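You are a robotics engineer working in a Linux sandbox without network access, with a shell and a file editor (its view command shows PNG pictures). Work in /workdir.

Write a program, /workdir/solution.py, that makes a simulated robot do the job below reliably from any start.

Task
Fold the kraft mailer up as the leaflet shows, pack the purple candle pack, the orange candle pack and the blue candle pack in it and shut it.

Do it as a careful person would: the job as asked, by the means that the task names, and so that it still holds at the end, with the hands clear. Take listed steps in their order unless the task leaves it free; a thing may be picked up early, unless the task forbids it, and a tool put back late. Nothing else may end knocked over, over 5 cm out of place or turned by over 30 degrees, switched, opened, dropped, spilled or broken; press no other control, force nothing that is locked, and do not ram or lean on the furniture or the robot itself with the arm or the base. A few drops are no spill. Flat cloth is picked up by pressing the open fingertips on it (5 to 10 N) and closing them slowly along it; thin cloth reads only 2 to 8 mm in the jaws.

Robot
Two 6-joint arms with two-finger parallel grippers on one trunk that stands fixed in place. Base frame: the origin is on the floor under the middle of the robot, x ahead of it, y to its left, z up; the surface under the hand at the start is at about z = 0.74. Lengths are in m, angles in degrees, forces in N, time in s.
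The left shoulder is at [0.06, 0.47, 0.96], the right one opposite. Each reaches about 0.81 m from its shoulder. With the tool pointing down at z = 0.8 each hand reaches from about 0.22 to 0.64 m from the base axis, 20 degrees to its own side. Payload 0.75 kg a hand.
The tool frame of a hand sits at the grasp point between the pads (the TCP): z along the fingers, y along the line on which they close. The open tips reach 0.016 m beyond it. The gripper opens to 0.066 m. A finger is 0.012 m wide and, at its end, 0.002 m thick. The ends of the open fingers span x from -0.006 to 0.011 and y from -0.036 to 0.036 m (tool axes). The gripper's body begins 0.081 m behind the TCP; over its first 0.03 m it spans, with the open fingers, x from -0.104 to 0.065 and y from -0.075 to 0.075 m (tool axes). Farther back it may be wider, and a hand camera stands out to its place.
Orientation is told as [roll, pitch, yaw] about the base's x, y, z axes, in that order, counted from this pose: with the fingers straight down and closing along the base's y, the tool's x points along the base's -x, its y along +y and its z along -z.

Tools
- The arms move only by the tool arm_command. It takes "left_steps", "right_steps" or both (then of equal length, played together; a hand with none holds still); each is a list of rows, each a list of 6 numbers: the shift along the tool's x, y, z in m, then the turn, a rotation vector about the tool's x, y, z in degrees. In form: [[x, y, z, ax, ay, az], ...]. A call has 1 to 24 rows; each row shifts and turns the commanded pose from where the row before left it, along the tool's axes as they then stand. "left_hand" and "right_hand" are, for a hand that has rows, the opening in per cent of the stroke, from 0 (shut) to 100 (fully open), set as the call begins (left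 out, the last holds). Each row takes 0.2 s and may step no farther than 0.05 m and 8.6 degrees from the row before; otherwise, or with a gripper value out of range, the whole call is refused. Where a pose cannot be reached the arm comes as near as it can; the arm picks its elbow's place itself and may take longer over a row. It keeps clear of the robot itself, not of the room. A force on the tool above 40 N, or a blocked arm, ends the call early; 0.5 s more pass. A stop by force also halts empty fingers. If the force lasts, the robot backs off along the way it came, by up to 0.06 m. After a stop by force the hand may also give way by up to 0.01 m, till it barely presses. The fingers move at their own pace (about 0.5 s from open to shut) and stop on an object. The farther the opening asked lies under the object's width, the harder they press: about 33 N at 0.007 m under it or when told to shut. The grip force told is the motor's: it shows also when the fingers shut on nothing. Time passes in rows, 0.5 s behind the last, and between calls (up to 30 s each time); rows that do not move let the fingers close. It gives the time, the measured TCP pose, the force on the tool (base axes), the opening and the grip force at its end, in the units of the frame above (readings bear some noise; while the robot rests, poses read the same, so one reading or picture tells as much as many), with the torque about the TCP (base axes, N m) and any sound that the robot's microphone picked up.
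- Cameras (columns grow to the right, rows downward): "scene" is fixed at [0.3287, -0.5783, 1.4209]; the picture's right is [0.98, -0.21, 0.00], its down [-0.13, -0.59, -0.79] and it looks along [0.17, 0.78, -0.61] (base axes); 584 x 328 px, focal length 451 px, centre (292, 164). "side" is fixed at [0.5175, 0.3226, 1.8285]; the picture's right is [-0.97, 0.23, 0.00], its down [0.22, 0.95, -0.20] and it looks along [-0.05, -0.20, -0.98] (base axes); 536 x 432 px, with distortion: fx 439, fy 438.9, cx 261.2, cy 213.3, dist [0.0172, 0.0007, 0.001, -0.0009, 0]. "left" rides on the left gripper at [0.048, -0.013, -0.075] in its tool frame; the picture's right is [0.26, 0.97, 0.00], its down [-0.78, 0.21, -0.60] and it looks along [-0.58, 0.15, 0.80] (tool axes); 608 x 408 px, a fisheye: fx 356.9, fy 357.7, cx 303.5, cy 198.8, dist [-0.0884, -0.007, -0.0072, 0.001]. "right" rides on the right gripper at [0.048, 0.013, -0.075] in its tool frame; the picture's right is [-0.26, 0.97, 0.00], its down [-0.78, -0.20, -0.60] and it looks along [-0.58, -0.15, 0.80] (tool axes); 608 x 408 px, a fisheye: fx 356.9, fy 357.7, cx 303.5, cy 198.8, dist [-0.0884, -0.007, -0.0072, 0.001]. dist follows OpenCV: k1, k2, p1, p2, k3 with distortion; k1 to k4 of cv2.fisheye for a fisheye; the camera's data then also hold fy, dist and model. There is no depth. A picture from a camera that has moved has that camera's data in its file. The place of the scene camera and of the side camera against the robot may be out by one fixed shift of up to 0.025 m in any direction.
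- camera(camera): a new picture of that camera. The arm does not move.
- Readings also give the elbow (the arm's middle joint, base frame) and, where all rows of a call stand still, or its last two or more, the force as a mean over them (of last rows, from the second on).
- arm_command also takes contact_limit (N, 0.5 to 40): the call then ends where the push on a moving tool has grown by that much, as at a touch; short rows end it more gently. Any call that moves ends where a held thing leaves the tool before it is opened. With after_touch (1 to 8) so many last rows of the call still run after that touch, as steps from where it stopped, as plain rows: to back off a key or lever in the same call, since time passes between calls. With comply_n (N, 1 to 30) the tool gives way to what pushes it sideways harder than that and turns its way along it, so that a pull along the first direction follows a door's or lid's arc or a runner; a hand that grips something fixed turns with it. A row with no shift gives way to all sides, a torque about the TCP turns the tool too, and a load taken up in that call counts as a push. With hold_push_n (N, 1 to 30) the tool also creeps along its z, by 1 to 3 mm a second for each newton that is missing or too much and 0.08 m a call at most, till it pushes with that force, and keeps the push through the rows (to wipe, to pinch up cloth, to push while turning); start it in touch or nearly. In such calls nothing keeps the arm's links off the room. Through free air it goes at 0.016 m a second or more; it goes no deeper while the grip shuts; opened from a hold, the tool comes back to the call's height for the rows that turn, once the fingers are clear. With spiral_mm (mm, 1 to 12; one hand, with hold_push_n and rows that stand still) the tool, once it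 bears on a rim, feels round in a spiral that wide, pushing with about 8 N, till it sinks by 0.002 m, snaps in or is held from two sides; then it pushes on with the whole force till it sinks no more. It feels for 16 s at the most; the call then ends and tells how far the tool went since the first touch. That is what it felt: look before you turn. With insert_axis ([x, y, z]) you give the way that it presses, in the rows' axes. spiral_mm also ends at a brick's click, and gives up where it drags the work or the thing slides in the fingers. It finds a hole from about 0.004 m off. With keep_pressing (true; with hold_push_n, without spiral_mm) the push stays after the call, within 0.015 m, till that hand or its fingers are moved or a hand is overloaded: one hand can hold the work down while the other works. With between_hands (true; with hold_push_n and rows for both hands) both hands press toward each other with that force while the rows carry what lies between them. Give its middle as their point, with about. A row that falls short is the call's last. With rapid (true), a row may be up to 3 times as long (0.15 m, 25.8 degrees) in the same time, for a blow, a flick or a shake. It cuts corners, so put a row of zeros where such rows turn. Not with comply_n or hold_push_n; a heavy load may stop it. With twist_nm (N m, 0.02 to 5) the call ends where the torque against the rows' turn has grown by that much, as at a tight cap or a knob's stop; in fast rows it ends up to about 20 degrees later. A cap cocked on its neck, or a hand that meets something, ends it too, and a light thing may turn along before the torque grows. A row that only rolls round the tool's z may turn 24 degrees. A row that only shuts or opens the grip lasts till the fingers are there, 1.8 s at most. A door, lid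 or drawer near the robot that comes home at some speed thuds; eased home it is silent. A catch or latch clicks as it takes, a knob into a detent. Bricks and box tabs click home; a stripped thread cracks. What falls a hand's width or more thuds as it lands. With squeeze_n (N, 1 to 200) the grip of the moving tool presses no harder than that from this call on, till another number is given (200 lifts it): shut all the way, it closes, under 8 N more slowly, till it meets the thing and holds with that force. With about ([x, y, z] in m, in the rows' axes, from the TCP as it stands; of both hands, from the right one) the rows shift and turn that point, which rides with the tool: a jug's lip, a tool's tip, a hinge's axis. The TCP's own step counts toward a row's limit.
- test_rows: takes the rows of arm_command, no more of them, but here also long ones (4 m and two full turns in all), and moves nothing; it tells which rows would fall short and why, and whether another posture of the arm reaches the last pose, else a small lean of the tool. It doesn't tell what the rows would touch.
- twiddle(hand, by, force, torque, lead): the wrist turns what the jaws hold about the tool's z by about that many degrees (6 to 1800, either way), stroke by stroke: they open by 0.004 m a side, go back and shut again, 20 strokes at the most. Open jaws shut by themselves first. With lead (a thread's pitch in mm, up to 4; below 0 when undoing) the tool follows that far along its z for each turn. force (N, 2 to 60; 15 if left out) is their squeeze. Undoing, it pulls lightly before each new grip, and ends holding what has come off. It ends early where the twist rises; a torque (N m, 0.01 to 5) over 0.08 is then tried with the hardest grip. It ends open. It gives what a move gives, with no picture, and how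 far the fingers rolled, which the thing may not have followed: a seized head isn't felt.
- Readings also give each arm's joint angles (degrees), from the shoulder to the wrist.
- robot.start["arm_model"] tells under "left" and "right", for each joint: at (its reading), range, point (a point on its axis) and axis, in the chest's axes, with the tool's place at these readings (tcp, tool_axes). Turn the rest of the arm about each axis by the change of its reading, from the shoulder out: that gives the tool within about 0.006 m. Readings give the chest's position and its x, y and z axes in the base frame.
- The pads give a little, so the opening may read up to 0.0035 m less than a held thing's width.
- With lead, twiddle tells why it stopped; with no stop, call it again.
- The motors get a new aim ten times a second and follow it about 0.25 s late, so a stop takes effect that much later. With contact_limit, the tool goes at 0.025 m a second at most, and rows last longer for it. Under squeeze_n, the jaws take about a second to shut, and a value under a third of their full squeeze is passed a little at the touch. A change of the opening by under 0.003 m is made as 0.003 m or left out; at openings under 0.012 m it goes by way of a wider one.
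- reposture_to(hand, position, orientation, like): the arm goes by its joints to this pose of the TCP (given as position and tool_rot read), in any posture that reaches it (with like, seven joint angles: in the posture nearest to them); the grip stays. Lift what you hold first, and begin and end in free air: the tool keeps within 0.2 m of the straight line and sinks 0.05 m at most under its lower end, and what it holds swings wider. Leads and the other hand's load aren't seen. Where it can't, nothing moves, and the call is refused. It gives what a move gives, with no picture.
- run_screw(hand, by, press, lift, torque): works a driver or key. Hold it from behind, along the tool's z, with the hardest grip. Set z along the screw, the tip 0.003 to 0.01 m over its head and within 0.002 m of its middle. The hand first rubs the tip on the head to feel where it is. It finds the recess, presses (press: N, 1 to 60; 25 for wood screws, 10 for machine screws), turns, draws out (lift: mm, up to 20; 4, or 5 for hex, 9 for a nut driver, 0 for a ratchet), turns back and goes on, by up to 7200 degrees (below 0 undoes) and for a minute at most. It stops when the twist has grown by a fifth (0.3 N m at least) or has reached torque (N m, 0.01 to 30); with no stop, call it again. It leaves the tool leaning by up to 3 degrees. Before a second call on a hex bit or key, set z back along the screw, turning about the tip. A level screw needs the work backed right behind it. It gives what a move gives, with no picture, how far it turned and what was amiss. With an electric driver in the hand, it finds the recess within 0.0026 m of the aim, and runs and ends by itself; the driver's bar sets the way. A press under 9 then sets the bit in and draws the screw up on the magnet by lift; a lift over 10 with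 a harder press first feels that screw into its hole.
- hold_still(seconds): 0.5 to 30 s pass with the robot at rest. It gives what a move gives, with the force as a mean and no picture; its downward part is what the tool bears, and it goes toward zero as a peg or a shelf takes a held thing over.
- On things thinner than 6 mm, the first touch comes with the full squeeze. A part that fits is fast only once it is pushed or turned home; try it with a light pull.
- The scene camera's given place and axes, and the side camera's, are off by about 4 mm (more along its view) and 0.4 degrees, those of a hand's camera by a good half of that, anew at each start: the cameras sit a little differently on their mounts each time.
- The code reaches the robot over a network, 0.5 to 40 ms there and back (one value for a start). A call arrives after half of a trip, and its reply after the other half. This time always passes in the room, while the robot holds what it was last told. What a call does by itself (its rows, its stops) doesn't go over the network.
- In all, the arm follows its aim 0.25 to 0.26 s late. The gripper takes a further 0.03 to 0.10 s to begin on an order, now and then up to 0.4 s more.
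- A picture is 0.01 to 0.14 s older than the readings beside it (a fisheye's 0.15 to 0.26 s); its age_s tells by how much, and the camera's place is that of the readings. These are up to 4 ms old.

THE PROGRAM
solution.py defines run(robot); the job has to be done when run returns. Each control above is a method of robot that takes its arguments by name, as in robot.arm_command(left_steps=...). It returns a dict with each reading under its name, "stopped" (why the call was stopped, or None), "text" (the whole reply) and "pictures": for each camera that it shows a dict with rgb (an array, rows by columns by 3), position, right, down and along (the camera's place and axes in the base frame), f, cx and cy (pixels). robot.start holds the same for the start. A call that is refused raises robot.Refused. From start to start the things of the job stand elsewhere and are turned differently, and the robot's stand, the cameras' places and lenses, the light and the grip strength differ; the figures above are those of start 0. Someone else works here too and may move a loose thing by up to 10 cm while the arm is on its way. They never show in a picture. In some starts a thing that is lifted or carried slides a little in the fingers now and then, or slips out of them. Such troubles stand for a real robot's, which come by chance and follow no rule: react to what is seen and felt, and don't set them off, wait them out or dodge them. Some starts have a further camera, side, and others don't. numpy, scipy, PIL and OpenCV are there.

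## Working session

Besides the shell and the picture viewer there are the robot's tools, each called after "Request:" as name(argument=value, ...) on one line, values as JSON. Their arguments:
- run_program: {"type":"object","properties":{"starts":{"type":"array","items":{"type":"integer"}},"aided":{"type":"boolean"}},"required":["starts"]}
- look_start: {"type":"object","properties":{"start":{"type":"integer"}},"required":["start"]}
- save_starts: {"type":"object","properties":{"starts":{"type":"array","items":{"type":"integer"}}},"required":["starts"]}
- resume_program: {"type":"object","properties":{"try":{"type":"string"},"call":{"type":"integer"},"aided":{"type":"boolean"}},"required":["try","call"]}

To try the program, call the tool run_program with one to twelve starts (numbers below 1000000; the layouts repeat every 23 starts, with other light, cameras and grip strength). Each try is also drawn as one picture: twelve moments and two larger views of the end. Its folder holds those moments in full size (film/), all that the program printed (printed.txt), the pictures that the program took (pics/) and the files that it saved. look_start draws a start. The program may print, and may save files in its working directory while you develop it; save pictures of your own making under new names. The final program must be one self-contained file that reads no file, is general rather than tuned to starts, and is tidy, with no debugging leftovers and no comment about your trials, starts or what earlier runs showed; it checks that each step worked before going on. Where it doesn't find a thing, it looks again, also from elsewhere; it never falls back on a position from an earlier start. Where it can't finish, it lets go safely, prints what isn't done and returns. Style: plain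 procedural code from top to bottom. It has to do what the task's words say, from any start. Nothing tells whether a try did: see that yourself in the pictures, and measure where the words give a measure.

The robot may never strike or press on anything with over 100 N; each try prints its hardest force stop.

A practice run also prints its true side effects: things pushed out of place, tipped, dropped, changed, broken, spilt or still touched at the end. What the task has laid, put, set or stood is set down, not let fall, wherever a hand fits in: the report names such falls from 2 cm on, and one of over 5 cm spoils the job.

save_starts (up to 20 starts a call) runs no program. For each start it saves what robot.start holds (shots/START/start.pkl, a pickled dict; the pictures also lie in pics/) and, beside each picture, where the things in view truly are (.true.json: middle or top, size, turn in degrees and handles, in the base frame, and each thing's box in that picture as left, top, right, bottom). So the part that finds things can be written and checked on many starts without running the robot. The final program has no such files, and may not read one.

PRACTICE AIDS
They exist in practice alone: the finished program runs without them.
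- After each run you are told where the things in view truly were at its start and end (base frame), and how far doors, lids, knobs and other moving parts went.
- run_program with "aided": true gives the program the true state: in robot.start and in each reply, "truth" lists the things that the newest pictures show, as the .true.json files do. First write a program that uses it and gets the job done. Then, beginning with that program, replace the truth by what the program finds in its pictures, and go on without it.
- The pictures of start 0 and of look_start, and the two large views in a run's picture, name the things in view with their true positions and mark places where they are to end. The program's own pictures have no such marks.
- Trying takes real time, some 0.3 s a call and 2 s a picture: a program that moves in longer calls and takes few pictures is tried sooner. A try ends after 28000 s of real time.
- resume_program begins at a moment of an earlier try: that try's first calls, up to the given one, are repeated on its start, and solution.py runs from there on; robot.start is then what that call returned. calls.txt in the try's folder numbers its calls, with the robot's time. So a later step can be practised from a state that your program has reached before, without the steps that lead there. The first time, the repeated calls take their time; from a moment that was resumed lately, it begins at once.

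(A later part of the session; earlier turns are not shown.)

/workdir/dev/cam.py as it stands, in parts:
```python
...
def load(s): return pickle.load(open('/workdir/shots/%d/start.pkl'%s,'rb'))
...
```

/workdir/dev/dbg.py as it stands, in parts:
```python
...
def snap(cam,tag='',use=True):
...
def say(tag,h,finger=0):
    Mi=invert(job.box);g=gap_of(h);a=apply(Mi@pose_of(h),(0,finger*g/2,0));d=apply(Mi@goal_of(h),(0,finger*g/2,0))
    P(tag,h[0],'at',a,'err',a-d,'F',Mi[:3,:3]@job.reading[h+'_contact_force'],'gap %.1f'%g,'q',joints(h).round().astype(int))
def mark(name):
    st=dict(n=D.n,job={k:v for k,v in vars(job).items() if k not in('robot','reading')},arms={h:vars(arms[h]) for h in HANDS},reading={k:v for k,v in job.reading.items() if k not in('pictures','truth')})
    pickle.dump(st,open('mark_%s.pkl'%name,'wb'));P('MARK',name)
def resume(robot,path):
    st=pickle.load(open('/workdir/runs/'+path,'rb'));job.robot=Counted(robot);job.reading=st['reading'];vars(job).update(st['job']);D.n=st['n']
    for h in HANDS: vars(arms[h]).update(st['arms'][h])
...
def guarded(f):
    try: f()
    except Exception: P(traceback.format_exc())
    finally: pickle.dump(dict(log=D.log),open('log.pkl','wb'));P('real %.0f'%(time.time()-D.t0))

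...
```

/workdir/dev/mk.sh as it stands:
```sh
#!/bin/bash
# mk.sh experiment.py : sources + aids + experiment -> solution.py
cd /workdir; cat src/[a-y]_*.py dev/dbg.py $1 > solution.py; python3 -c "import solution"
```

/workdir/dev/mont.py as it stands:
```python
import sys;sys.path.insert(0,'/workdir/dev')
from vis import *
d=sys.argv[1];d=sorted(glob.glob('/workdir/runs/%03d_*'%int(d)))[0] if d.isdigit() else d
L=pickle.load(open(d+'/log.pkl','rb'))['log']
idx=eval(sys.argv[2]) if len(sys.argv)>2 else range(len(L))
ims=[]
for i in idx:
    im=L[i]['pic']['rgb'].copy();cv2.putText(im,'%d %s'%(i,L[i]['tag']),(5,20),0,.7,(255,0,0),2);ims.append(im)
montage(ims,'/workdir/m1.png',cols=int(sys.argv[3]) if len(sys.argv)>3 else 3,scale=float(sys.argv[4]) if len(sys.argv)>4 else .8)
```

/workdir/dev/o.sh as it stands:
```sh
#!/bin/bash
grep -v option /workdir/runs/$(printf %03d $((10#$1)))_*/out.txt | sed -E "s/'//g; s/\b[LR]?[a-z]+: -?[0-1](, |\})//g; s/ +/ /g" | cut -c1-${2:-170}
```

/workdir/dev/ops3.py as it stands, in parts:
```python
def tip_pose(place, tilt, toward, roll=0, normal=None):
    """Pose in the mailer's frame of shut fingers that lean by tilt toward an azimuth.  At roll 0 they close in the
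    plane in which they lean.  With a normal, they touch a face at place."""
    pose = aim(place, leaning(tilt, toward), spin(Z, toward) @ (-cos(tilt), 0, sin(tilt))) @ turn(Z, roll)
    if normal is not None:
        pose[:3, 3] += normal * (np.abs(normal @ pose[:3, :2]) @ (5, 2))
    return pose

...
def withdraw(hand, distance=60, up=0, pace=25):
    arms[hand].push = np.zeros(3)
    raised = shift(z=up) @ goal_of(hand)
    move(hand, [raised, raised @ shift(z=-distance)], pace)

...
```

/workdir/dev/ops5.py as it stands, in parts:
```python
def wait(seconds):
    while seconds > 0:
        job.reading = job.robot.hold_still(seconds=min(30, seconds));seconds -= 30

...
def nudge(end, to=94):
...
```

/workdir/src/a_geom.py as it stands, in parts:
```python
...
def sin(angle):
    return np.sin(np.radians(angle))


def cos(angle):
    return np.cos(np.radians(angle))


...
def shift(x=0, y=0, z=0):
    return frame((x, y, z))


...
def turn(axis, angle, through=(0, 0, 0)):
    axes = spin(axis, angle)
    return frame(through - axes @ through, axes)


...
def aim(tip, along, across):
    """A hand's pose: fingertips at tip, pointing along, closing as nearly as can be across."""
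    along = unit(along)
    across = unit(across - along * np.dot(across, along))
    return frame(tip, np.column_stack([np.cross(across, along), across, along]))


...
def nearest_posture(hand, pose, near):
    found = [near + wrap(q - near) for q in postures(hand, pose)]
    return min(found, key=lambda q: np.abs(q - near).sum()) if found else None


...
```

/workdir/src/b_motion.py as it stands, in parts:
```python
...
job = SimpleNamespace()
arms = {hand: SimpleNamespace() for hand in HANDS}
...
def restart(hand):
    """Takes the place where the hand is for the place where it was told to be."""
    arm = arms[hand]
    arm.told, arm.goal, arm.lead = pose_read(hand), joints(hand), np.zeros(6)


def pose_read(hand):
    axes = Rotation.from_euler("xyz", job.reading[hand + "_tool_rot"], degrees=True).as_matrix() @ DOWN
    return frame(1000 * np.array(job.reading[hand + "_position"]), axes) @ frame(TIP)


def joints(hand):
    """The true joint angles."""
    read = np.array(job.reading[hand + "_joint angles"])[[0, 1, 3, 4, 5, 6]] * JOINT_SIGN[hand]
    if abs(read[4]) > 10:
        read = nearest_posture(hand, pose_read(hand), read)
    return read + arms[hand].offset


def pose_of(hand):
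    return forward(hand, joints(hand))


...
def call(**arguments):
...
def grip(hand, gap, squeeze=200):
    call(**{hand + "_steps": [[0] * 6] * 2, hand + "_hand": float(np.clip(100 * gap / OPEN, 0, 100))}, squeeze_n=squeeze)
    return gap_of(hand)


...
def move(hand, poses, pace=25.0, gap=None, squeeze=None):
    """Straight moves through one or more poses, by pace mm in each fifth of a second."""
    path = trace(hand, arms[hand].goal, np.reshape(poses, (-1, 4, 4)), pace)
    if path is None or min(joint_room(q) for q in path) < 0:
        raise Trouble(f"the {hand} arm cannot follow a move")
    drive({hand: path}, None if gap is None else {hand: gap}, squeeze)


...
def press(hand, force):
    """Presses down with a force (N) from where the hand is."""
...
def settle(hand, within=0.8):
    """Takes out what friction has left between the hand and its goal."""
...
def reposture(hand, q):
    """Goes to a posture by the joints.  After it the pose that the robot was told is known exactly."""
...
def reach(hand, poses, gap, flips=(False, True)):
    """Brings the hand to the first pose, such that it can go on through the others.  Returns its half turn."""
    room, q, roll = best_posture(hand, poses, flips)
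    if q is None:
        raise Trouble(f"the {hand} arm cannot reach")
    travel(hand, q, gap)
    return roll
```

View /workdir/m1.png

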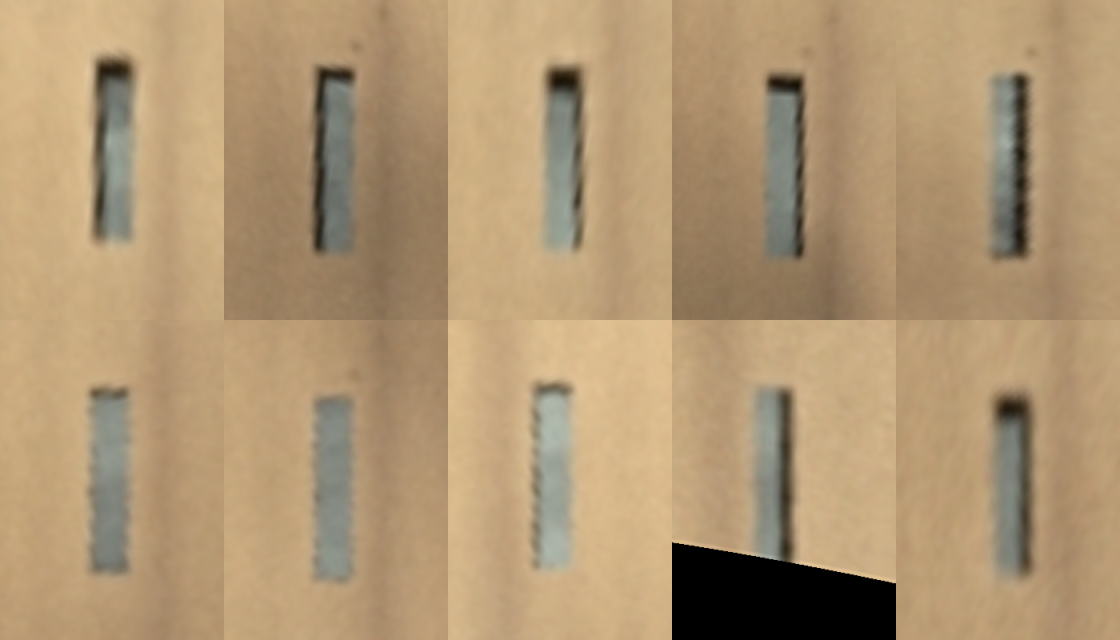

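```bash
cd /workdir; cat > dev/e16.py <<'E'

def run(robot):
    resume(robot,'046_start3/mark_shut.pkl');guarded(go)
def go():
    wait(1.5);say('start','left',1);snap('left','shut',False)
    for sq in (22,14,10,7,5,3):
        call(left_steps=[[0]*6]*3,left_hand=0,squeeze_n=sq);wait(1);say('sq%d %.1f'%(sq,job.reading['left_gripper_force']), 'left', 1);snap('left','sq%d'%sq,False)
    grip('left',50);wait(1);snap('left','open',False)
E
cat > dev/tab.py <<'E'
import pickle,glob,sys,numpy as np
L=pickle.load(open(sorted(glob.glob('/workdir/runs/%03d_*'%int(sys.argv[1])))[0]+'/log.pkl','rb'))['log']
for i,l in enumerate(L):
  for s in('left','right'):
    f={t['name'][13:]:t.get('now') for t in l['truth'] if t['name'].startswith('kraft')};k=[s+' outer wall',s+' wall top',s+' inner wall']
    if all(n in f for n in k) and f[k[0]]>70:
        a,b,c=np.radians(np.cumsum([f[n] for n in k]))
        x=103.3+65*np.cos(a)+7*np.cos(b)+66*np.cos(c);z=1.5+65*np.sin(a)+7*np.sin(b)+66*np.sin(c)-1.5*abs(np.cos(c))
        print(i,l['tag'],s[0],*[f[n] for n in k],'x %.1f z %.1f'%(x,z))
E
dev/mk.sh "dev/ops3.py dev/ops4.py dev/ops5.py dev/e16.py"
```

```text
(no output)
```

Request:
resume_program(try="046_start3", call=214, aided=true)

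```text
start 3: the program ran to its end; ended at 349 s after 23 calls; force stops 0; side effects: mailer is still touched; mailer left inner is still touched; picture: runs/050_start3/film.png
truly, at the start (base frame, m): kraft mailer middle [0.362, 0.038, 0.741], turned -51.0 degrees; candle pack middle [0.321, -0.263, 0.787], turned -179.0 degrees; kraft mailer inside top [0.365, 0.041, 0.743], turned -51.0 degrees; candle pack middle [0.322, -0.327, 0.787], turned -179.0 degrees; candle pack middle [0.324, -0.391, 0.787], turned -179.0 degrees; kraft mailer front wall middle [0.295, -0.016, 0.741], turned to 0.0 degrees (shut 90.0, open 0.0); order rack middle [0.322, -0.327, 0.756], turned -179.0 degrees; kraft mailer left front ear middle [0.218, 0.08, 0.741], turned to -0.0 degrees (shut 90.0, open 0.0); kraft mailer right front ear middle [0.374, -0.112, 0.741], turned to -0.0 degrees (shut 90.0, open 0.0); kraft mailer left outer wall middle [0.277, 0.144, 0.741], turned to -0.0 degrees (shut 90.0, open 0.0); red t-shirt middle [0.67, -0.457, 0.767], its own corners (two of the hem, then the upper outer ends) [[0.644, -0.534, 0.745], [0.567, -0.38, 0.745], [0.695, -0.393, 0.745], [0.683, -0.478, 0.745]], the middle of its top edge [0.697, -0.39, 0.746], 19% lying open; kraft mailer right outer wall middle [0.448, -0.067, 0.741], turned to -0.0 degrees (shut 90.0, open 0.0); kraft mailer back wall middle [0.43, 0.093, 0.741], turned to -0.0 degrees (shut 90.0, open 0.0); kraft mailer left wall top middle [0.254, 0.171, 0.741], turned to -0.0 degrees (shut 90.0, open 0.0); plastic tray middle [0.65, -0.47, 0.758], turned -90.0 degrees; kraft mailer left back ear middle [0.35, 0.188, 0.741], turned to 0.0 degrees (shut 90.0, open 0.0)
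truly, at the end (base frame, m): kraft mailer middle [0.408, 0.238, 0.742], turned -104.0 degrees; candle pack middle [0.321, -0.263, 0.787], turned -179.0 degrees; kraft mailer inside top [0.412, 0.237, 0.743], turned -104.0 degrees; candle pack middle [0.322, -0.327, 0.787], turned -179.0 degrees; candle pack middle [0.324, -0.391, 0.787], turned -179.0 degrees; kraft mailer left front ear middle [0.399, 0.343, 0.776], turned to 89.0 degrees (shut 90.0, open 0.0); kraft mailer left outer wall middle [0.433, 0.339, 0.775], turned to 87.8 degrees (shut 90.0, open 0.0); kraft mailer left inner wall middle [0.428, 0.318, 0.784], turned to 88.1 degrees (shut 90.0, open 0.0); kraft mailer left wall top middle [0.433, 0.337, 0.809], turned to 61.1 degrees (shut 90.0, open 0.0); kraft mailer right outer wall middle [0.376, 0.106, 0.742], turned to 0.3 degrees (shut 90.0, open 0.0); kraft mailer right front ear middle [0.322, 0.131, 0.772], turned to -0.8 degrees (shut 90.0, open 0.0); kraft mailer right back ear middle [0.449, 0.101, 0.767], turned to -10.1 degrees (shut 90.0, open 0.0); kraft mailer right wall top middle [0.367, 0.071, 0.742], turned to 1.0 degrees (shut 90.0, open 0.0); kraft mailer front wall middle [0.352, 0.251, 0.774], turned to 82.6 degrees (shut 90.0, open 0.0); kraft mailer left back ear middle [0.508, 0.34, 0.767], turned to -12.7 degrees (shut 90.0, open 0.0); kraft mailer back wall middle [0.475, 0.221, 0.771], turned to 62.5 degrees (shut 90.0, open 0.0)
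truly, parts that move: kraft mailer front wall turns from 90 (shut) to 0 (open) degrees: 0 at the start, 0 to 82.6 on the way, 82.6 at the end; kraft mailer left front ear turns from 90 (shut) to 0 (open) degrees: -0 at the start, -0 to 89.5 on the way, 89 at the end; kraft mailer right front ear turns from 90 (shut) to 0 (open) degrees: -0 at the start, -0.8 to -0 on the way, -0.8 at the end; kraft mailer left outer wall turns from 90 (shut) to 0 (open) degrees: -0 at the start, -0 to 90 on the way, 87.8 at the end; kraft mailer right outer wall turns from 90 (shut) to 0 (open) degrees: -0 at the start, -0 to 0.3 on the way, 0.3 at the end; kraft mailer back wall turns from 90 (shut) to 0 (open) degrees: -0 at the start, -0 to 62.5 on the way, 62.5 at the end; kraft mailer left wall top turns from 90 (shut) to 0 (open) degrees: -0 at the start, -0 to 69.1 on the way, 61.1 at the end; kraft mailer left back ear turns from 90 (shut) to 0 (open) degrees: 0 at the start, -14.8 to 0 on the way, -12.7 at the end
```

```bash
cd /workdir; dev/o.sh 50 200 | sed -E 's/ q \[.*//; s/\(\[0[^)]*\)//' | grep -v '\] .* left  {'; python3 dev/tab.py 50
```

```text
#215 t331 start l at [-97.5 -22. 31.4] err [7. 4. 6.4] F [ 2.4 2.6 -1.2] gap 8.3
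#218 t333 sq22 20.3 l at [-98.8 -21.5 31.7] err [5.6 4.5 6.7] F [ 1.3 3.1 -0.9] gap 8.3
#221 t336 sq14 13.8 l at [-99.1 -22.3 31.8] err [5.5 3.7 6.8] F [ 1.1 -0.6 -0.8] gap 8.6
#224 t339 sq10 9.8 l at [-98.4 -22.1 31.9] err [6.2 3.9 6.9] F [ 1.5 2.1 -1.1] gap 8.6
#227 t341 sq7 7.2 l at [-98. -21.8 31.6] err [6.8 4.2 6.6] F [ 1.3 3.5 -1.6] gap 8.9
#230 t344 sq5 6.7 l at [-98.1 -22.1 31.6] err [6.6 3.9 6.6] F [ 2.1 3.5 -1.2] gap 8.9
#233 t347 sq3 4.0 l at [-99.5 -22.4 31.8] err [5.3 3.6 6.8] F [-0.7 -0.4 -1.3] gap 8.9
#237 t349 real 32
0 shut l 90.0 69.1 111.0 x 96.9 z 3.0
1 sq22 l 90.0 69.1 110.9 x 96.8 z 3.0
2 sq14 l 90.0 69.1 110.9 x 96.8 z 3.0
3 sq10 l 90.0 68.9 111.1 x 96.8 z 3.0
4 sq7 l 90.0 68.8 111.2 x 96.8 z 3.0
5 sq5 l 90.0 68.8 111.2 x 96.8 z 3.0
6 sq3 l 90.0 68.9 111.1 x 96.8 z 3.0
7 open l 87.8 61.1 88.1 x 63.9 z 13.9
```

```bash
cd /workdir; cat > dev/e16.py <<'E'

def run(robot):
    resume(robot,'046_start3/mark_shut.pkl');guarded(go)
def go():
    wait(1.5);say('start','left',1)
    def rows(z,n=3,**k):
        d=pose_of('left')[:3,:3].T@(0,0,z/1000/n)
        call(left_steps=[list(map(float,d))+[0,0,0]]*n,**k)
    for sq in (6,10,15):
        call(left_steps=[[0]*6]*3,left_hand=0,squeeze_n=sq);wait(.6)
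        for k in range(2):
            rows(-6);say('sq%d %.1f'%(sq,job.reading['left_gripper_force']), 'left', 1);snap('left','sq%d'%sq,False)
        if sq<15:
            call(left_steps=[[0]*6]*3,left_hand=0,squeeze_n=3);wait(.6);rows(8);say('up','left',1);snap('left','up',False)
    grip('left',50);wait(1);snap('left','open',False)
E
sed -i 's/x %.1f z %.1f/x %.2f z %.2f/' dev/tab.py; dev/mk.sh "dev/ops3.py dev/ops4.py dev/ops5.py dev/e16.py"
```

```text
(no output)
```

Request:
resume_program(try="046_start3", call=214, aided=true)

```text
start 3: the program ran to its end; ended at 355 s after 30 calls; force stops 0; side effects: mailer is still touched; picture: runs/051_start3/film.png
truly, at the start (base frame, m): kraft mailer middle [0.362, 0.038, 0.741], turned -51.0 degrees; candle pack middle [0.321, -0.263, 0.787], turned -179.0 degrees; kraft mailer inside top [0.365, 0.041, 0.743], turned -51.0 degrees; candle pack middle [0.322, -0.327, 0.787], turned -179.0 degrees; candle pack middle [0.324, -0.391, 0.787], turned -179.0 degrees; kraft mailer front wall middle [0.295, -0.016, 0.741], turned to 0.0 degrees (shut 90.0, open 0.0); order rack middle [0.322, -0.327, 0.756], turned -179.0 degrees; kraft mailer left front ear middle [0.218, 0.08, 0.741], turned to -0.0 degrees (shut 90.0, open 0.0); kraft mailer right front ear middle [0.374, -0.112, 0.741], turned to -0.0 degrees (shut 90.0, open 0.0); kraft mailer left outer wall middle [0.277, 0.144, 0.741], turned to -0.0 degrees (shut 90.0, open 0.0); red t-shirt middle [0.67, -0.457, 0.767], its own corners (two of the hem, then the upper outer ends) [[0.644, -0.534, 0.745], [0.567, -0.38, 0.745], [0.695, -0.393, 0.745], [0.683, -0.478, 0.745]], the middle of its top edge [0.697, -0.39, 0.746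], 19% lying open; kraft mailer right outer wall middle [0.448, -0.067, 0.741], turned to -0.0 degrees (shut 90.0, open 0.0); kraft mailer back wall middle [0.43, 0.093, 0.741], turned to -0.0 degrees (shut 90.0, open 0.0); kraft mailer left wall top middle [0.254, 0.171, 0.741], turned to -0.0 degrees (shut 90.0, open 0.0); plastic tray middle [0.65, -0.47, 0.758], turned -90.0 degrees; kraft mailer left back ear middle [0.35, 0.188, 0.741], turned to 0.0 degrees (shut 90.0, open 0.0)
truly, at the end (base frame, m): kraft mailer middle [0.412, 0.235, 0.742], turned -103.0 degrees; candle pack middle [0.321, -0.263, 0.787], turned -179.0 degrees; kraft mailer inside top [0.416, 0.235, 0.743], turned -103.0 degrees; candle pack middle [0.322, -0.327, 0.787], turned -179.0 degrees; candle pack middle [0.324, -0.391, 0.787], turned -179.0 degrees; kraft mailer left front ear middle [0.402, 0.341, 0.775], turned to 89.5 degrees (shut 90.0, open 0.0); kraft mailer left inner wall middle [0.434, 0.329, 0.776], turned to 105.0 degrees (shut 90.0, open 0.0); kraft mailer left outer wall middle [0.436, 0.336, 0.774], turned to 89.7 degrees (shut 90.0, open 0.0); kraft mailer left wall top middle [0.435, 0.333, 0.808], turned to 74.1 degrees (shut 90.0, open 0.0); kraft mailer right outer wall middle [0.38, 0.103, 0.742], turned to 0.2 degrees (shut 90.0, open 0.0); kraft mailer right front ear middle [0.327, 0.129, 0.772], turned to -0.8 degrees (shut 90.0, open 0.0); kraft mailer right back ear middle [0.454, 0.098, 0.767], turned to -9.8 degrees (shut 90.0, open 0.0); kraft mailer right wall top middle [0.372, 0.068, 0.742], turned to 1.0 degrees (shut 90.0, open 0.0); kraft mailer front wall middle [0.355, 0.249, 0.774], turned to 82.6 degrees (shut 90.0, open 0.0); kraft mailer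 left back ear middle [0.512, 0.339, 0.767], turned to -9.9 degrees (shut 90.0, open 0.0); kraft mailer back wall middle [0.48, 0.219, 0.77], turned to 60.5 degrees (shut 90.0, open 0.0)
truly, parts that move: kraft mailer front wall turns from 90 (shut) to 0 (open) degrees: 0 at the start, 0 to 82.6 on the way, 82.6 at the end; kraft mailer left front ear turns from 90 (shut) to 0 (open) degrees: -0 at the start, -0 to 89.5 on the way, 89.5 at the end; kraft mailer right front ear turns from 90 (shut) to 0 (open) degrees: -0 at the start, -0.8 to -0 on the way, -0.8 at the end; kraft mailer left outer wall turns from 90 (shut) to 0 (open) degrees: -0 at the start, -0 to 90 on the way, 89.7 at the end; kraft mailer right outer wall turns from 90 (shut) to 0 (open) degrees: -0 at the start, -0 to 0.4 on the way, 0.2 at the end; kraft mailer back wall turns from 90 (shut) to 0 (open) degrees: -0 at the start, -0 to 62.4 on the way, 60.5 at the end; kraft mailer left wall top turns from 90 (shut) to 0 (open) degrees: -0 at the start, -0 to 74.7 on the way, 74.1 at the end; kraft mailer left back ear turns from 90 (shut) to 0 (open) degrees: 0 at the start, -14.8 to 0 on the way, -9.9 at the end
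```

```bash
cd /workdir; dev/o.sh 51 200 | sed -E 's/ q \[.*//; s/\(\[0[^)]*\)//' | grep -v '\] .* left  {'; python3 dev/tab.py 51
```

```text
#215 t331 start l at [-97.5 -22. 31.4] err [7. 4. 6.4] F [ 2.4 2.6 -1.2] gap 8.3
#218 t334 sq6 8.7 l at [-98.6 -18.6 31.3] err [6.1 7.4 6.3] F [-1.3 1.6 4.3] gap 8.9
#220 t336 sq6 6.9 l at [-98.5 -16.1 28.9] err [6.3 9.9 3.9] F [ 0.4 -2.2 11.3] gap 8.9
#224 t339 up l at [-99.2 -21.1 26.8] err [5.7 4.9 1.8] F [ 1.9 3.8 -0.4] gap 9.2
#228 t342 sq10 8.7 l at [-98.7 -20.5 27. ] err [6.1 5.5 2. ] F [ 0.9 -0.6 3.6] gap 8.9
#230 t344 sq10 10.1 l at [-98.5 -17.7 25.6] err [6.4 8.3 0.6] F [-0.8 -3.1 13.6] gap 9.2
#234 t347 up l at [-99.5 -21.9 23.1] err [ 5.4 4.1 -1.9] F [1. 1.6 0.9] gap 9.2
#238 t350 sq15 14.5 l at [-99.3 -20. 23.1] err [ 5.3 6. -1.9] F [-0.8 -0.4 4.9] gap 8.6
#240 t352 sq15 14.8 l at [-98.9 -17.1 22.7] err [ 5.7 8.9 -2.3] F [-0.3 -3. 15.5] gap 8.6
#244 t355 real 40
0 sq6 l 90.0 69.1 110.9 x 96.76 z 3.00
1 sq6 l 89.8 73.5 106.6 x 96.71 z 2.51
2 up l 89.8 73.8 106.4 x 96.81 z 2.48
3 sq10 l 89.8 73.7 106.5 x 96.82 z 2.49
4 sq10 l 89.8 74.2 106.0 x 96.80 z 2.43
5 up l 89.8 74.7 105.5 x 96.78 z 2.37
6 sq15 l 89.8 74.5 105.7 x 96.79 z 2.39
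7 sq15 l 89.8 74.7 105.5 x 96.78 z 2.37
8 open l 89.7 74.1 105.0 x 95.54 z 2.44
```

```bash
cd /workdir; cat > dev/e16.py <<'E'

def run(robot):
    resume(robot,'046_start3/mark_shut.pkl');guarded(go)
def go():
    wait(1.5);say('start','left',1)
    def rows(z,n=3,**k):
        d=pose_of('left')[:3,:3].T@(0,0,z/1000/n)
        call(left_steps=[list(map(float,d))+[0,0,0]]*n,**k)
    call(left_steps=[[0]*6]*3,left_hand=0,squeeze_n=7);wait(.6)
    rows(-18,6);say('sq %.1f'%(job.reading['left_gripper_force']), 'left', 1);snap('left','sq',False)
    rows(10)
    grip('left',30);restart('left');wait(.5);snap('left','open')
    arms['left'].told=pose_read('left');reposture('left',nearest_posture('left',shift(z=70)@pose_of('left'),joints('left')))
    mark('caught')
    def top_press():
        spot=lambda z:job.box@turn(X,10,(-98,0,z))@aim((-98,0,z),-Z,-X)@turn(Z,0)
        spot=lambda z:job.box@tip_pose((-99,0,z),25,225,270)
        roll=reach('left',[spot(100),spot(60)],0)
        move('left',spot(78)@roll,15);settle('left');move('left',spot(69)@roll,5)
        for f in (10,20,30):
            press('left',f);say('press','left');snap('left','press %d'%f,False)
        withdraw('left',30,15);snap('left','free')
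    top_press()
    nudge('front',96);snap('left','nudged')
    top_press()
E
dev/mk.sh "dev/ops3.py dev/ops4.py dev/ops5.py dev/e16.py"
```

```text
(no output)
```

Request:
resume_program(try="046_start3", call=214, aided=true)

```text
start 3: the program ran to its end; ended at 385 s after 57 calls; force stops 0; side effects: mailer is still touched; picture: runs/052_start3/film.png
truly, at the start (base frame, m): kraft mailer middle [0.362, 0.038, 0.741], turned -51.0 degrees; candle pack middle [0.321, -0.263, 0.787], turned -179.0 degrees; kraft mailer inside top [0.365, 0.041, 0.743], turned -51.0 degrees; candle pack middle [0.322, -0.327, 0.787], turned -179.0 degrees; candle pack middle [0.324, -0.391, 0.787], turned -179.0 degrees; kraft mailer front wall middle [0.295, -0.016, 0.741], turned to 0.0 degrees (shut 90.0, open 0.0); order rack middle [0.322, -0.327, 0.756], turned -179.0 degrees; kraft mailer left front ear middle [0.218, 0.08, 0.741], turned to -0.0 degrees (shut 90.0, open 0.0); kraft mailer right front ear middle [0.374, -0.112, 0.741], turned to -0.0 degrees (shut 90.0, open 0.0); kraft mailer left outer wall middle [0.277, 0.144, 0.741], turned to -0.0 degrees (shut 90.0, open 0.0); red t-shirt middle [0.67, -0.457, 0.767], its own corners (two of the hem, then the upper outer ends) [[0.644, -0.534, 0.745], [0.567, -0.38, 0.745], [0.695, -0.393, 0.745], [0.683, -0.478, 0.745]], the middle of its top edge [0.697, -0.39, 0.746], 19% lying open; kraft mailer right outer wall middle [0.448, -0.067, 0.741], turned to -0.0 degrees (shut 90.0, open 0.0); kraft mailer back wall middle [0.43, 0.093, 0.741], turned to -0.0 degrees (shut 90.0, open 0.0); kraft mailer left wall top middle [0.254, 0.171, 0.741], turned to -0.0 degrees (shut 90.0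, open 0.0); plastic tray middle [0.65, -0.47, 0.758], turned -90.0 degrees; kraft mailer left back ear middle [0.35, 0.188, 0.741], turned to 0.0 degrees (shut 90.0, open 0.0)
truly, at the end (base frame, m): kraft mailer middle [0.408, 0.235, 0.742], turned -103.0 degrees; candle pack middle [0.321, -0.263, 0.787], turned -179.0 degrees; kraft mailer inside top [0.412, 0.234, 0.743], turned -103.0 degrees; candle pack middle [0.322, -0.327, 0.787], turned -179.0 degrees; candle pack middle [0.324, -0.391, 0.787], turned -179.0 degrees; kraft mailer right outer wall middle [0.379, 0.102, 0.741], turned to 0.2 degrees (shut 90.0, open 0.0); kraft mailer left wall top middle [0.43, 0.332, 0.808], turned to 75.6 degrees (shut 90.0, open 0.0); kraft mailer right front ear middle [0.325, 0.126, 0.772], turned to -0.8 degrees (shut 90.0, open 0.0); kraft mailer right back ear middle [0.452, 0.098, 0.767], turned to -10.0 degrees (shut 90.0, open 0.0); kraft mailer right wall top middle [0.371, 0.067, 0.742], turned to 1.0 degrees (shut 90.0, open 0.0); kraft mailer left inner wall middle [0.429, 0.329, 0.777], turned to 103.6 degrees (shut 90.0, open 0.0); kraft mailer left front ear middle [0.397, 0.34, 0.776], turned to 89.4 degrees (shut 90.0, open 0.0); kraft mailer left outer wall middle [0.431, 0.336, 0.775], turned to 89.6 degrees (shut 90.0, open 0.0); kraft mailer front wall middle [0.352, 0.247, 0.774], turned to 82.6 degrees (shut 90.0, open 0.0); kraft mailer back wall middle [0.476, 0.22, 0.771], turned to 62.4 degrees (shut 90.0, open 0.0); kraft mailer left lid wing middle [0.534, 0.324, 0.849], turned to 14.4 degrees (shut 90.0, open 0.0)
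truly, parts that move: kraft mailer front wall turns from 90 (shut) to 0 (open) degrees: 0 at the start, 0 to 82.6 on the way, 82.6 at the end; kraft mailer left front ear turns from 90 (shut) to 0 (open) degrees: -0 at the start, -0 to 90 on the way, 89.4 at the end; kraft mailer right front ear turns from 90 (shut) to 0 (open) degrees: -0 at the start, -0.8 to -0 on the way, -0.8 at the end; kraft mailer left outer wall turns from 90 (shut) to 0 (open) degrees: -0 at the start, -0 to 90.4 on the way, 89.6 at the end; kraft mailer right outer wall turns from 90 (shut) to 0 (open) degrees: -0 at the start, -0 to 0.3 on the way, 0.2 at the end; kraft mailer back wall turns from 90 (shut) to 0 (open) degrees: -0 at the start, -0 to 63.3 on the way, 62.4 at the end; kraft mailer left wall top turns from 90 (shut) to 0 (open) degrees: -0 at the start, -0 to 76 on the way, 75.6 at the end; kraft mailer left back ear turns from 90 (shut) to 0 (open) degrees: 0 at the start, -14.8 to 0 on the way, -11.7 at the end
```

```bash
cd /workdir; dev/o.sh 52 200 | sed -E 's/ q \[.*//; s/\(\[0[^)]*\)//'; python3 dev/tab.py 52
```

```text
#215 t331 start l at [-97.5 -22. 31.4] err [7. 4. 6.4] F [ 2.4 2.6 -1.2] gap 8.3
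#218 t335 sq 5.7 l at [-97.8 -16.4 22.6] err [ 7.1 9.6 -2.4] F [-0.7 -2.2 8.6] gap 9.2
#219 t335 [0] sq left  {Lfrea: 90, Lin: 104, Lou: 90, Lto: 76, Rbaea: -10, fr: 83, Lbaea: -10, ba: 61}
#223 t339 [1] open left  {Lfrea: 89, Lin: 104, Lou: 90, Lto: 75, Rbaea: -10, fr: 83, Lbaea: -12, ba: 61}
#224 t340 MARK caught
#232 t350 press l at [-100.1 -3.8 66.5] err [-1.1 -3.8 -2.5] F [-0.6 1.1 8.9] gap 0.0
#233 t350 [2] press 10 left  {Lto: 75, Lin: 104, Lou: 90, Lfrea: 90, Rbaea: -10, Lbaea: -11, fr: 83, ba: 62}
#235 t352 press l at [-101.5 -3.8 65.4] err [-2.5 -3.8 -3.6] F [-0. -1.1 17.8] gap 0.0
#236 t352 [3] press 20 left  {Lto: 75, Lin: 104, Lou: 90, Lfrea: 90, Rbaea: -10, Lbaea: -11, fr: 83, ba: 62}
#238 t354 press l at [-102.9 -4.7 64. ] err [-3.9 -4.7 -5. ] F [-1. 4.7 26. ] gap 0.0
#239 t354 [4] press 30 left  {Lto: 75, Lin: 104, Lou: 90, Lfrea: 90, Rbaea: -10, Lbaea: -11, fr: 83, ba: 62}
#241 t355 [5] free left  {Lto: 75, Rbaea: -10, Lin: 104, Lfrea: 89, Lou: 90, fr: 83, ba: 62}
#246 t363 nudge l at [-87.9 -56.2 47.3] err [ 0.1 -2.6 0.6] F [-0.3 -3. -6.2] gap 0.0
#247 t363 [6] nudged side  {Lfrea: 89, Lto: 75, Lin: 104, Lou: 90, Rbaea: -10, fr: 83, ba: 62}
#250 t365 [7] free side  {Rbaea: -10, Lfrea: 89, fr: 83, ba: 62, Lto: 75, Lou: 90, Lin: 104}
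#251 t365 [8] nudged left  {Rbaea: -10, Lfrea: 89, fr: 83, ba: 62, Lto: 75, Lou: 90, Lin: 104}
#261 t380 press l at [-99.4 -2.8 66.9] err [-0.4 -2.8 -2.1] F [-0.5 1. 8.8] gap 0.0
#262 t380 [9] press 10 left  {Lto: 75, Lin: 104, Lou: 90, Lfrea: 90, Rbaea: -10, Lbaea: -12, fr: 83, ba: 63}
#265 t382 press l at [-100.3 -3.3 65.9] err [-1.3 -3.3 -3.1] F [-1.1 -0.7 21.3] gap 0.0
#266 t382 [10] press 20 left  {Lto: 76, Lin: 104, Lou: 90, Lfrea: 90, Rbaea: -10, Lbaea: -12, fr: 83, ba: 62}
#268 t384 press l at [-100.3 -3.4 65.9] err [-1.3 -3.4 -3.1] F [-1.2 2.6 29.2] gap 0.0
#269 t384 [11] press 30 left  {Lto: 76, Lin: 104, Lou: 90, Lfrea: 90, Rbaea: -10, Lbaea: -12, fr: 83, ba: 62}
#271 t385 [12] free left  {Lto: 76, Rbaea: -10, Lin: 104, Lfrea: 89, Lou: 90, fr: 83, ba: 62, Lwi: 14}
#271 t385 real 74
0 sq l 89.7 76.0 104.2 x 96.74 z 2.23
1 open l 89.7 75.3 103.9 x 95.61 z 2.29
2 press 10 l 89.7 75.3 103.9 x 95.61 z 2.29
3 press 20 l 89.7 75.4 103.8 x 95.61 z 2.28
4 press 30 l 90.2 75.4 103.8 x 95.60 z 2.23
5 free l 89.7 75.2 103.9 x 95.50 z 2.31
6 nudged l 89.7 75.2 103.9 x 95.50 z 2.31
7 free l 89.7 75.2 103.9 x 95.50 z 2.31
8 nudged l 89.7 75.2 103.9 x 95.50 z 2.31
9 press 10 l 89.8 75.2 103.9 x 95.50 z 2.29
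10 press 20 l 90.1 75.5 103.7 x 95.60 z 2.23
11 press 30 l 90.1 75.7 103.5 x 95.59 z 2.20
12 free l 89.6 75.6 103.6 x 95.60 z 2.27
```

```bash
cd /workdir; grep -E '^\S+ \S+ \[[1567]\]' runs/052_start3/out.txt | cut -c1-90; grep option runs/052_start3/out.txt | cut -c1-80; python3 dev/mont.py 52 "[1,4,6,8]" 2 0.9
```

```text
#223 t339 [1] open left ([0.409, 0.236, 0.742], -103.0, 0) {'Lfrea': 89, 'Lin': 104, 'Lou'
#241 t355 [5] free left ([0.408, 0.235, 0.742], -102.0, 0) {'Lto': 75, 'Rfrea': -1, 'Rbaea
#247 t363 [6] nudged side ([0.41, 0.235, 0.742], -103.0, 0) {'Lfrea': 89, 'Rfrea': -1, 'Lt
#250 t365 [7] free side ([0.411, 0.235, 0.742], -103.0, 0) {'Rfrea': -1, 'Rbaea': -10, 'Rt
#241 t355   option (52, 204, 270) card -3 arm 14
#241 t355   option (52, 214, 270) card -3 arm 30
#241 t355   option (52, 224, 270) card -2 arm 23
#241 t355   option (58, 224, 270) card -1 arm 18
```

View /workdir/m1.png

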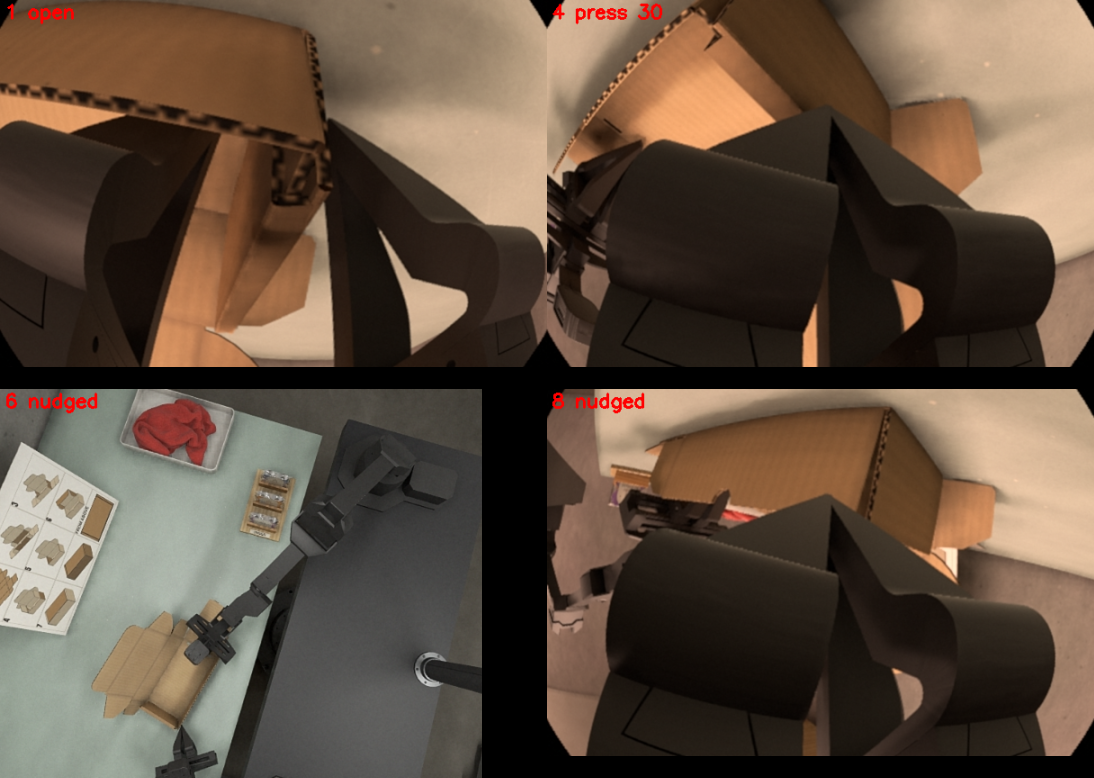

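```bash
cd /workdir; dev/o.sh 45 170 | sed -E 's/ q \[.*//'; cat dev/dry.py | cut -c1-200; cat dev/e12.py
```

```text
#81 t119 gap 1.7
#85 t124 [0] carried side ([0.387, 0.248, 0.741], -101.0, 0) {Lwi: 13, Rwi: 2, Rbaea: -10, ba: 85}
#85 t124 MARK back
#85 t124 Traceback (most recent call last):
 File "solution.py", line 638, in guarded
 try: f()
 ~^^
 File "solution.py", line 1040, in go
 pin(right,88,-70,44,-15,270,28)
 ~~~^^^^^^^^^^^^^^^^^^^^^^^^^^^^^^
 File "solution.py", line 660, in pin
 reach(hand, poses, 0, (False,))
 ~~~~~^^^^^^^^^^^^^^^^^^^^^^^^^^
 File "solution.py", line 579, in reach
 raise Trouble(f"the {hand} arm cannot reach")
<run_path>.Trouble: the right arm cannot reach

#85 t124 real 64
"""dry run of solution.py: kinematics only"""
import sys,os,pickle;sys.path.insert(0,'/workdir');os.makedirs('/tmp/dry',exist_ok=True);os.chdir('/tmp/dry')
import solution as S,numpy as np,time
from scipy.spatial.transform import Rotation as Rot
class Dry:
    Refused=Exception
    def __init__(s,st):
        s.start=pickle.load(open('/workdir/shots/%d/start.pkl'%st,'rb'));sys.path.insert(0,'/workdir/dev');import cam
        s.start['truth']=list(cam.truth(st).values());s.r={k:v for k,v in s.start.items() if k not in('pictures','truth')}
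    def reply(s,dt):
        r=dict(S.job.reading);r.pop('pictures',0);r['clock']=r['clock']+dt;r['stopped']=None;r['text']=''
        for h in S.HANDS:
            q=S.arms[h].goal-S.arms[h].offset if not hasattr(s,'like') or s.like[0]!=h else s.like[1];p=S.forward(h,q)@S.frame(-S.TIP)
            r[h+'_position']=p[:3,3]/1000;r[h+'_tool_rot']=Rot.from_matrix(p[:3,:3]@S.DOWN).as_euler('xyz',degrees=True);r[h+'_joint angles']=np.insert(q*S.JOINT_SIGN[h],2,0)
        s.__dict__.pop('like',0);return r
    def arm_command(s,**k):
        n=len(k.get('left_steps') or k.get('right_steps'));r=s.reply(.5+.2*n)
        for h in S.HANDS:
            if h+'_hand' in k: r[h+'_finger_gap']=k[h+'_hand']*.00066 if k[h+'_hand'] or k.get('squeeze_n',200)>10 else .06
            for row in k.get(h+'_steps',[]): assert np.linalg.norm(row[:3])<=.05 and np.linalg.norm(row[3:])<=8.6,row
        return r
    def reposture_to(s,hand,like,**k):
        s.like=(hand,np.array(like)[[0,1,3,4,5,6]]*S.JOINT_SIGN[hand]);S.P('reposture',hand);return s.reply(3)
    def hold_still(s,seconds): return s.reply(seconds)
    def camera(s,camera): return dict(pictures={camera:s.start['pictures'].get(camera)},truth=[dict(name='x',now=9)])
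S.D.dry=True
S.run(Dry(int(sys.argv[1]) if len(sys.argv)>1 else 3));print(open('/tmp/dry/out.txt').read())

def drag(hand, spot, by):
    a = job.box @ aim((*spot, CARD - 1), -Z, X)
    b = shift(*by) @ a
    roll = reach(hand, [shift(z=30) @ a, a, b], OPEN)
    move(hand, a @ roll, 10); press(hand, 12);say('drag',hand); move(hand, b @ roll, 20); unpin(hand)
    job.box = shift(*by) @ job.box
def run(robot):
    m=[t for t in robot.start['truth'] if t['name']=='kraft mailer'][0]['centre']
    s=min(OFF_XY,key=lambda k:np.hypot(OFF_XY[k][0]-m[0],OFF_XY[k][1]-m[1]))
    OFF.setdefault(s,{h:[0]*6 for h in HANDS})
    fresh(robot,s);P('start',s,yaw_of(job.box));guarded(go)
def go():
    parkboth()
    by=np.array([385,240,TABLE])-job.box[:3,3]
    if np.linalg.norm(by)>50: drag('left',(-40,40),by);snap('side')
    for hand,name,edge,out in (('left','left back ear',(-149,81,0),-X),('left','left wing',(-149,184,0),-X),('left','left front ear',(-149,-81,0),-X)):
        if apply(job.box,edge)[0]<305: continue
        try: lift_flap(hand,edge,out,hold=12)
        except Trouble as t: P(name,t);continue
        if job.folds.get(name,0)>15: break
```

```bash
cd /workdir; for r in 42 43 44; do echo == $r; dev/o.sh $r 150 | sed -E 's/ q \[.*//' | head -24; done; sed -n '/^def run/,$p' runs/044_start3/solution.py | head -30
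```

```text
== 42
#58 t91 [0] held side ([0.376, 0.242, 0.742], -94.0, 0) {ba: 135, li: 6}
#62 t97 [1] released side ([0.393, 0.244, 0.741], -97.0, 0) {Lwi: 13, ba: 77, 
#65 t102 pin r at [83.7 -1.5 6.7] err [-1.3 -1.5 1.2] F [ 3.1 -1.9 26.5] gap 0.0
#73 t112 down l at [-155.8 -83.1 -1.5] err [ 0.2 -2.1 -0.5] F [ 0.9 -3.1 8. ] gap 0.0
#74 t114 in l at [-143. -85.5 -1.4] err [ 1. -4.5 -0.4] F [-14.1 4. 0.2] gap 0.0
#75 t117 arc l at [-119.5 -88.2 31.7] err [ 6.9 -7.2 -2.4] F [-2.9 4.1 -7.4] gap 0.0
#76 t117 [2] arc left ([0.387, 0.245, 0.741], -93.0, 0) {ba: 76, 
#79 t120 [3] raised left ([0.387, 0.245, 0.741], -93.0, 0) {ba: 76, 
#86 t126 down l at [-156.1 -82.7 -1.5] err [-0.1 -1.7 -0.5] F [ 2.1 -4.1 9.1] gap 0.0
#87 t128 in l at [-139.6 -87.7 -1.2] err [ 4.4 -6.7 -0.2] F [-13.3 2.5 0.8] gap 0.0
#88 t131 arc l at [-117.4 -89.4 28.6] err [ 6.8 -8.4 -2.8] F [-2.8 4.4 -6.2] gap 0.0
#89 t131 [4] arc left ([0.377, 0.244, 0.741], -86.0, 0) {ba: 75, 
#92 t134 [5] raised left ([0.377, 0.244, 0.741], -86.0, 0) {ba: 75, 
#103 t148 down l at [-156.6 -83.4 -1.6] err [-0.6 -2.4 -0.6] F [-3.5 0.6 9.5] gap 0.0
#104 t150 in l at [-140. -87.3 -1.1] err [ 4. -6.3 -0.1] F [-12.1 2.9 1.8] gap 0.0
#105 t154 arc l at [-120.9 -88.2 29.8] err [ 3.7 -7.2 -1.9] F [-2.2 4. -6.5] gap 0.0
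#106 t154 [6] arc left ([0.371, 0.242, 0.741], -81.0, 0) {ba: 75, 
#109 t156 [7] raised left ([0.371, 0.242, 0.741], -81.0, 0) {ba: 75, 
#109 t156 Traceback (most recent call last):
 File "solution.py", line 638, in guarded
 try: f()
 ~^^
 File "solution.py", line 980, in go
 edge_up(EAR,-81);unpin(right);snap(side)
== 43
#58 t82 [0] 131 side ([0.376, 0.243, 0.742], -94.0, 1) {ba: 124, li: 6}
#58 t82 flat l at [-134.9 -13.5 93.2] err [ 0.2 -2.2 2.7] F [ 0.8 -3.4 -3.2] gap 1.7
#61 t88 pressed r at [ 75.9 -19. 7. ] err [ 5.9 -31.8 -32.8] F [-0.8 1.6 5.4] gap 0.0
#61 t88 pressed l at [-132.7 -30.8 85. ] err [-0.7 1.9 4.3] F [0.9 3.4 6.3] gap 2.0
#62 t88 [1] pressed side ([0.389, 0.246, 0.741], -84.0, 0) {Lwi: -4, Rwi: -38, ba: 135, li: -2}
#64 t98 [2] held side ([0.389, 0.246, 0.741], -84.0, 0) {Lwi: -4, Rwi: -39, ba: 135, li: -2}
#68 t104 [3] back side ([0.389, 0.234, 0.744], -82.0, 2) {Lwi: -11, Rwi: -27, li: 2, Rou: 2, ba: 88}
#71 t107 [4] released side ([0.388, 0.234, 0.741], -82.0, 0) {Rwi: -27, ba: 77, 
#71 t107 MARK back
#74 t113 pin r at [ 87.3 -69.4 6.8] err [-0.7 0.6 1.4] F [ 3.4 -1.9 28.6] gap 0.0
#82 t124 down l at [-156.9 -79.4 -1.4] err [-0.9 -1.4 -0.4] F [ 0.9 -0. 6.3] gap 0.0
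#83 t125 in l at [-148.1 -77.6 -1.3] err [-4.1 0.4 -0.3] F [-18.3 2.8 1.1] gap 0.0
#84 t129 arc l at [-126.8 -82.9 37.4] err [ 2.8 -4.9 -0.6] F [-2. 3.2 -6.4] gap 0.0
#85 t129 [5] arc left ([0.388, 0.236, 0.742], -81.0, 0) {ba: 77}
#88 t131 [6] raised left ([0.388, 0.236, 0.742], -81.0, 0) {ba: 77}
#93 t136 down l at [-155.9 -81.1 -1.5] err [ 0.1 -3.1 -0.5] F [-0. -2.7 9. ] gap 0.0
#94 t138 in l at [-147.1 -79.6 -1.3] err [-3.1 -1.6 -0.3] F [-17.3 2.1 4.2] gap 0.0
#95 t142 arc l at [-125.8 -84.7 35.8] err [ 3.1 -6.7 -1.5] F [-2.7 4.5 -7.1] gap 0.0
#96 t142 [7] arc left ([0.387, 0.237, 0.742], -81.0, 0) {ba: 76}
#99 t144 [8] raised left ([0.387, 0.237, 0.742], -81.0, 0) {ba: 76}
#107 t152 down l at [-157.1 -81.1 -1.3] err [-1.1 -3.1 -0.3] F [ 0.7 -2.4 7.6] gap 0.0
#108 t153 in l at [-145.9 -80.3 -1.2] err [-1.9 -2.3 -0.2] F [-17.6 1.9 4.9] gap 0.0
#109 t157 arc l at [-125.6 -84. 34.2] err [ 2.5 -6. -2.1] F [-1.6 4.7 -6.3] gap 0.0
#110 t157 [9] arc left ([0.386, 0.237, 0.742], -80.0, 0) {ba: 76}
== 44
#58 t82 [0] 142 side ([0.386, 0.241, 0.748], -94.0, 5) {ba: 140, fr: -2, li: 10}
#58 t82 flat l at [-135. -35.8 78.7] err [ 1.6 -2.7 2.5] F [ 2.5 -4.7 6.8] gap 1.7
#61 t87 R2 r at [82.5 -2.9 53.9] err [ 4.5 1.6 -7.3] F [2.3 0.4 7.2] gap 0.0
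#63 t88 [1] opened side ([0.376, 0.242, 0.741], -98.0, 0) {Lwi: 10, ba: 134, 
#65 t90 [2] handed side ([0.374, 0.242, 0.741], -98.0, 0) {Lwi: 10, ba: 134, 
#66 t92 R2 down r at [80.4 -5.7 38.4] err [ 2.4 21.7 18.8] F [ 8. 0.3 19.1] gap 0.0
#68 t101 [3] down side ([0.374, 0.245, 0.741], -99.0, 0) {Rbaea: -29, Lwi: 10, ba: 149, 
#69 t103 R2 up r at [85.4 -6. 48.4] err [ 7.4 -1.6 -12.9] F [ 1.7 -0.8 -5.5] gap 0.0
#70 t103 [4] up side ([0.344, 0.249, 0.741], -111.0, 0) {Rbaea: -10, Rwi: 2, Lwi: 10, ba: 115, 
#72 t107 gap 0.0
#75 t111 [5] back side ([0.334, 0.252, 0.741], -119.0, 0) {Lwi: 10, Rwi: 2, Lbaea: -13, Rbaea: -10, ba: 88, 
#78 t114 [6] released side ([0.334, 0.252, 0.741], -119.0, 0) {Rwi: 2, Lwi: 10, Lbaea: -13, Rbaea: -10, ba: 88, 
#78 t114 MARK back
#78 t114 Traceback (most recent call last):
 File "solution.py", line 638, in guarded
 try: f()
 ~^^
 File "solution.py", line 1034, in go
 pin(right,88,-70,44,-15,270,28)
 ~~~^^^^^^^^^^^^^^^^^^^^^^^^^^^^^^
 File "solution.py", line 660, in pin
 reach(hand, poses, 0, (False,))
 ~~~~~^^^^^^^^^^^^^^^^^^^^^^^^^^
 File "solution.py", line 579, in reach
def run(robot):
    resume(robot,'033_start3/mark_swung.pkl');guarded(go)
def go():
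    station=on_table(398,245,-98);job.box=on_table(386,245,-95)
    roll=min((np.eye(4),HALF_TURN),key=lambda r:np.linalg.norm(rotation_between(goal_of('left'),hold_pose(WING,142,0)@r)))
    press_back_wall(on_table(386,245,-95),roll,168);mark('back')
    if getattr(D,'dry',0): job.folds.update(back=86,lid=-3);job.folds[WING]=2
    pin('right',88,-70,44,-15,270,28)
    try: edge_up(EAR,-78);unpin('right');snap('side')
    except Trouble:
        unpin('right');snap('side')
        for _ in range(3):
            lift_flap('left', (-149, -81, 0), -X);snap('side')
            if job.folds.get(EAR, 0) > 15: break
        else: raise
    swing_front(station);mark('front')
    pin('right', 110, 30, 44, -15, 270)
    press_wall('front',FRONT_OPTIONS,22);mark('walls')
    unpin('right');pin('right',85,0,44,-15,270)
    fold_ear('back',136,8);nudge('back');fold_ear('front',136,8);nudge('front');mark('ears')
    raise_edge('left',(-172,0,0),-X,INNER_EDGE-172,52,48,11,0);snap('left','raised');mark('raised')
    roll_side()
```

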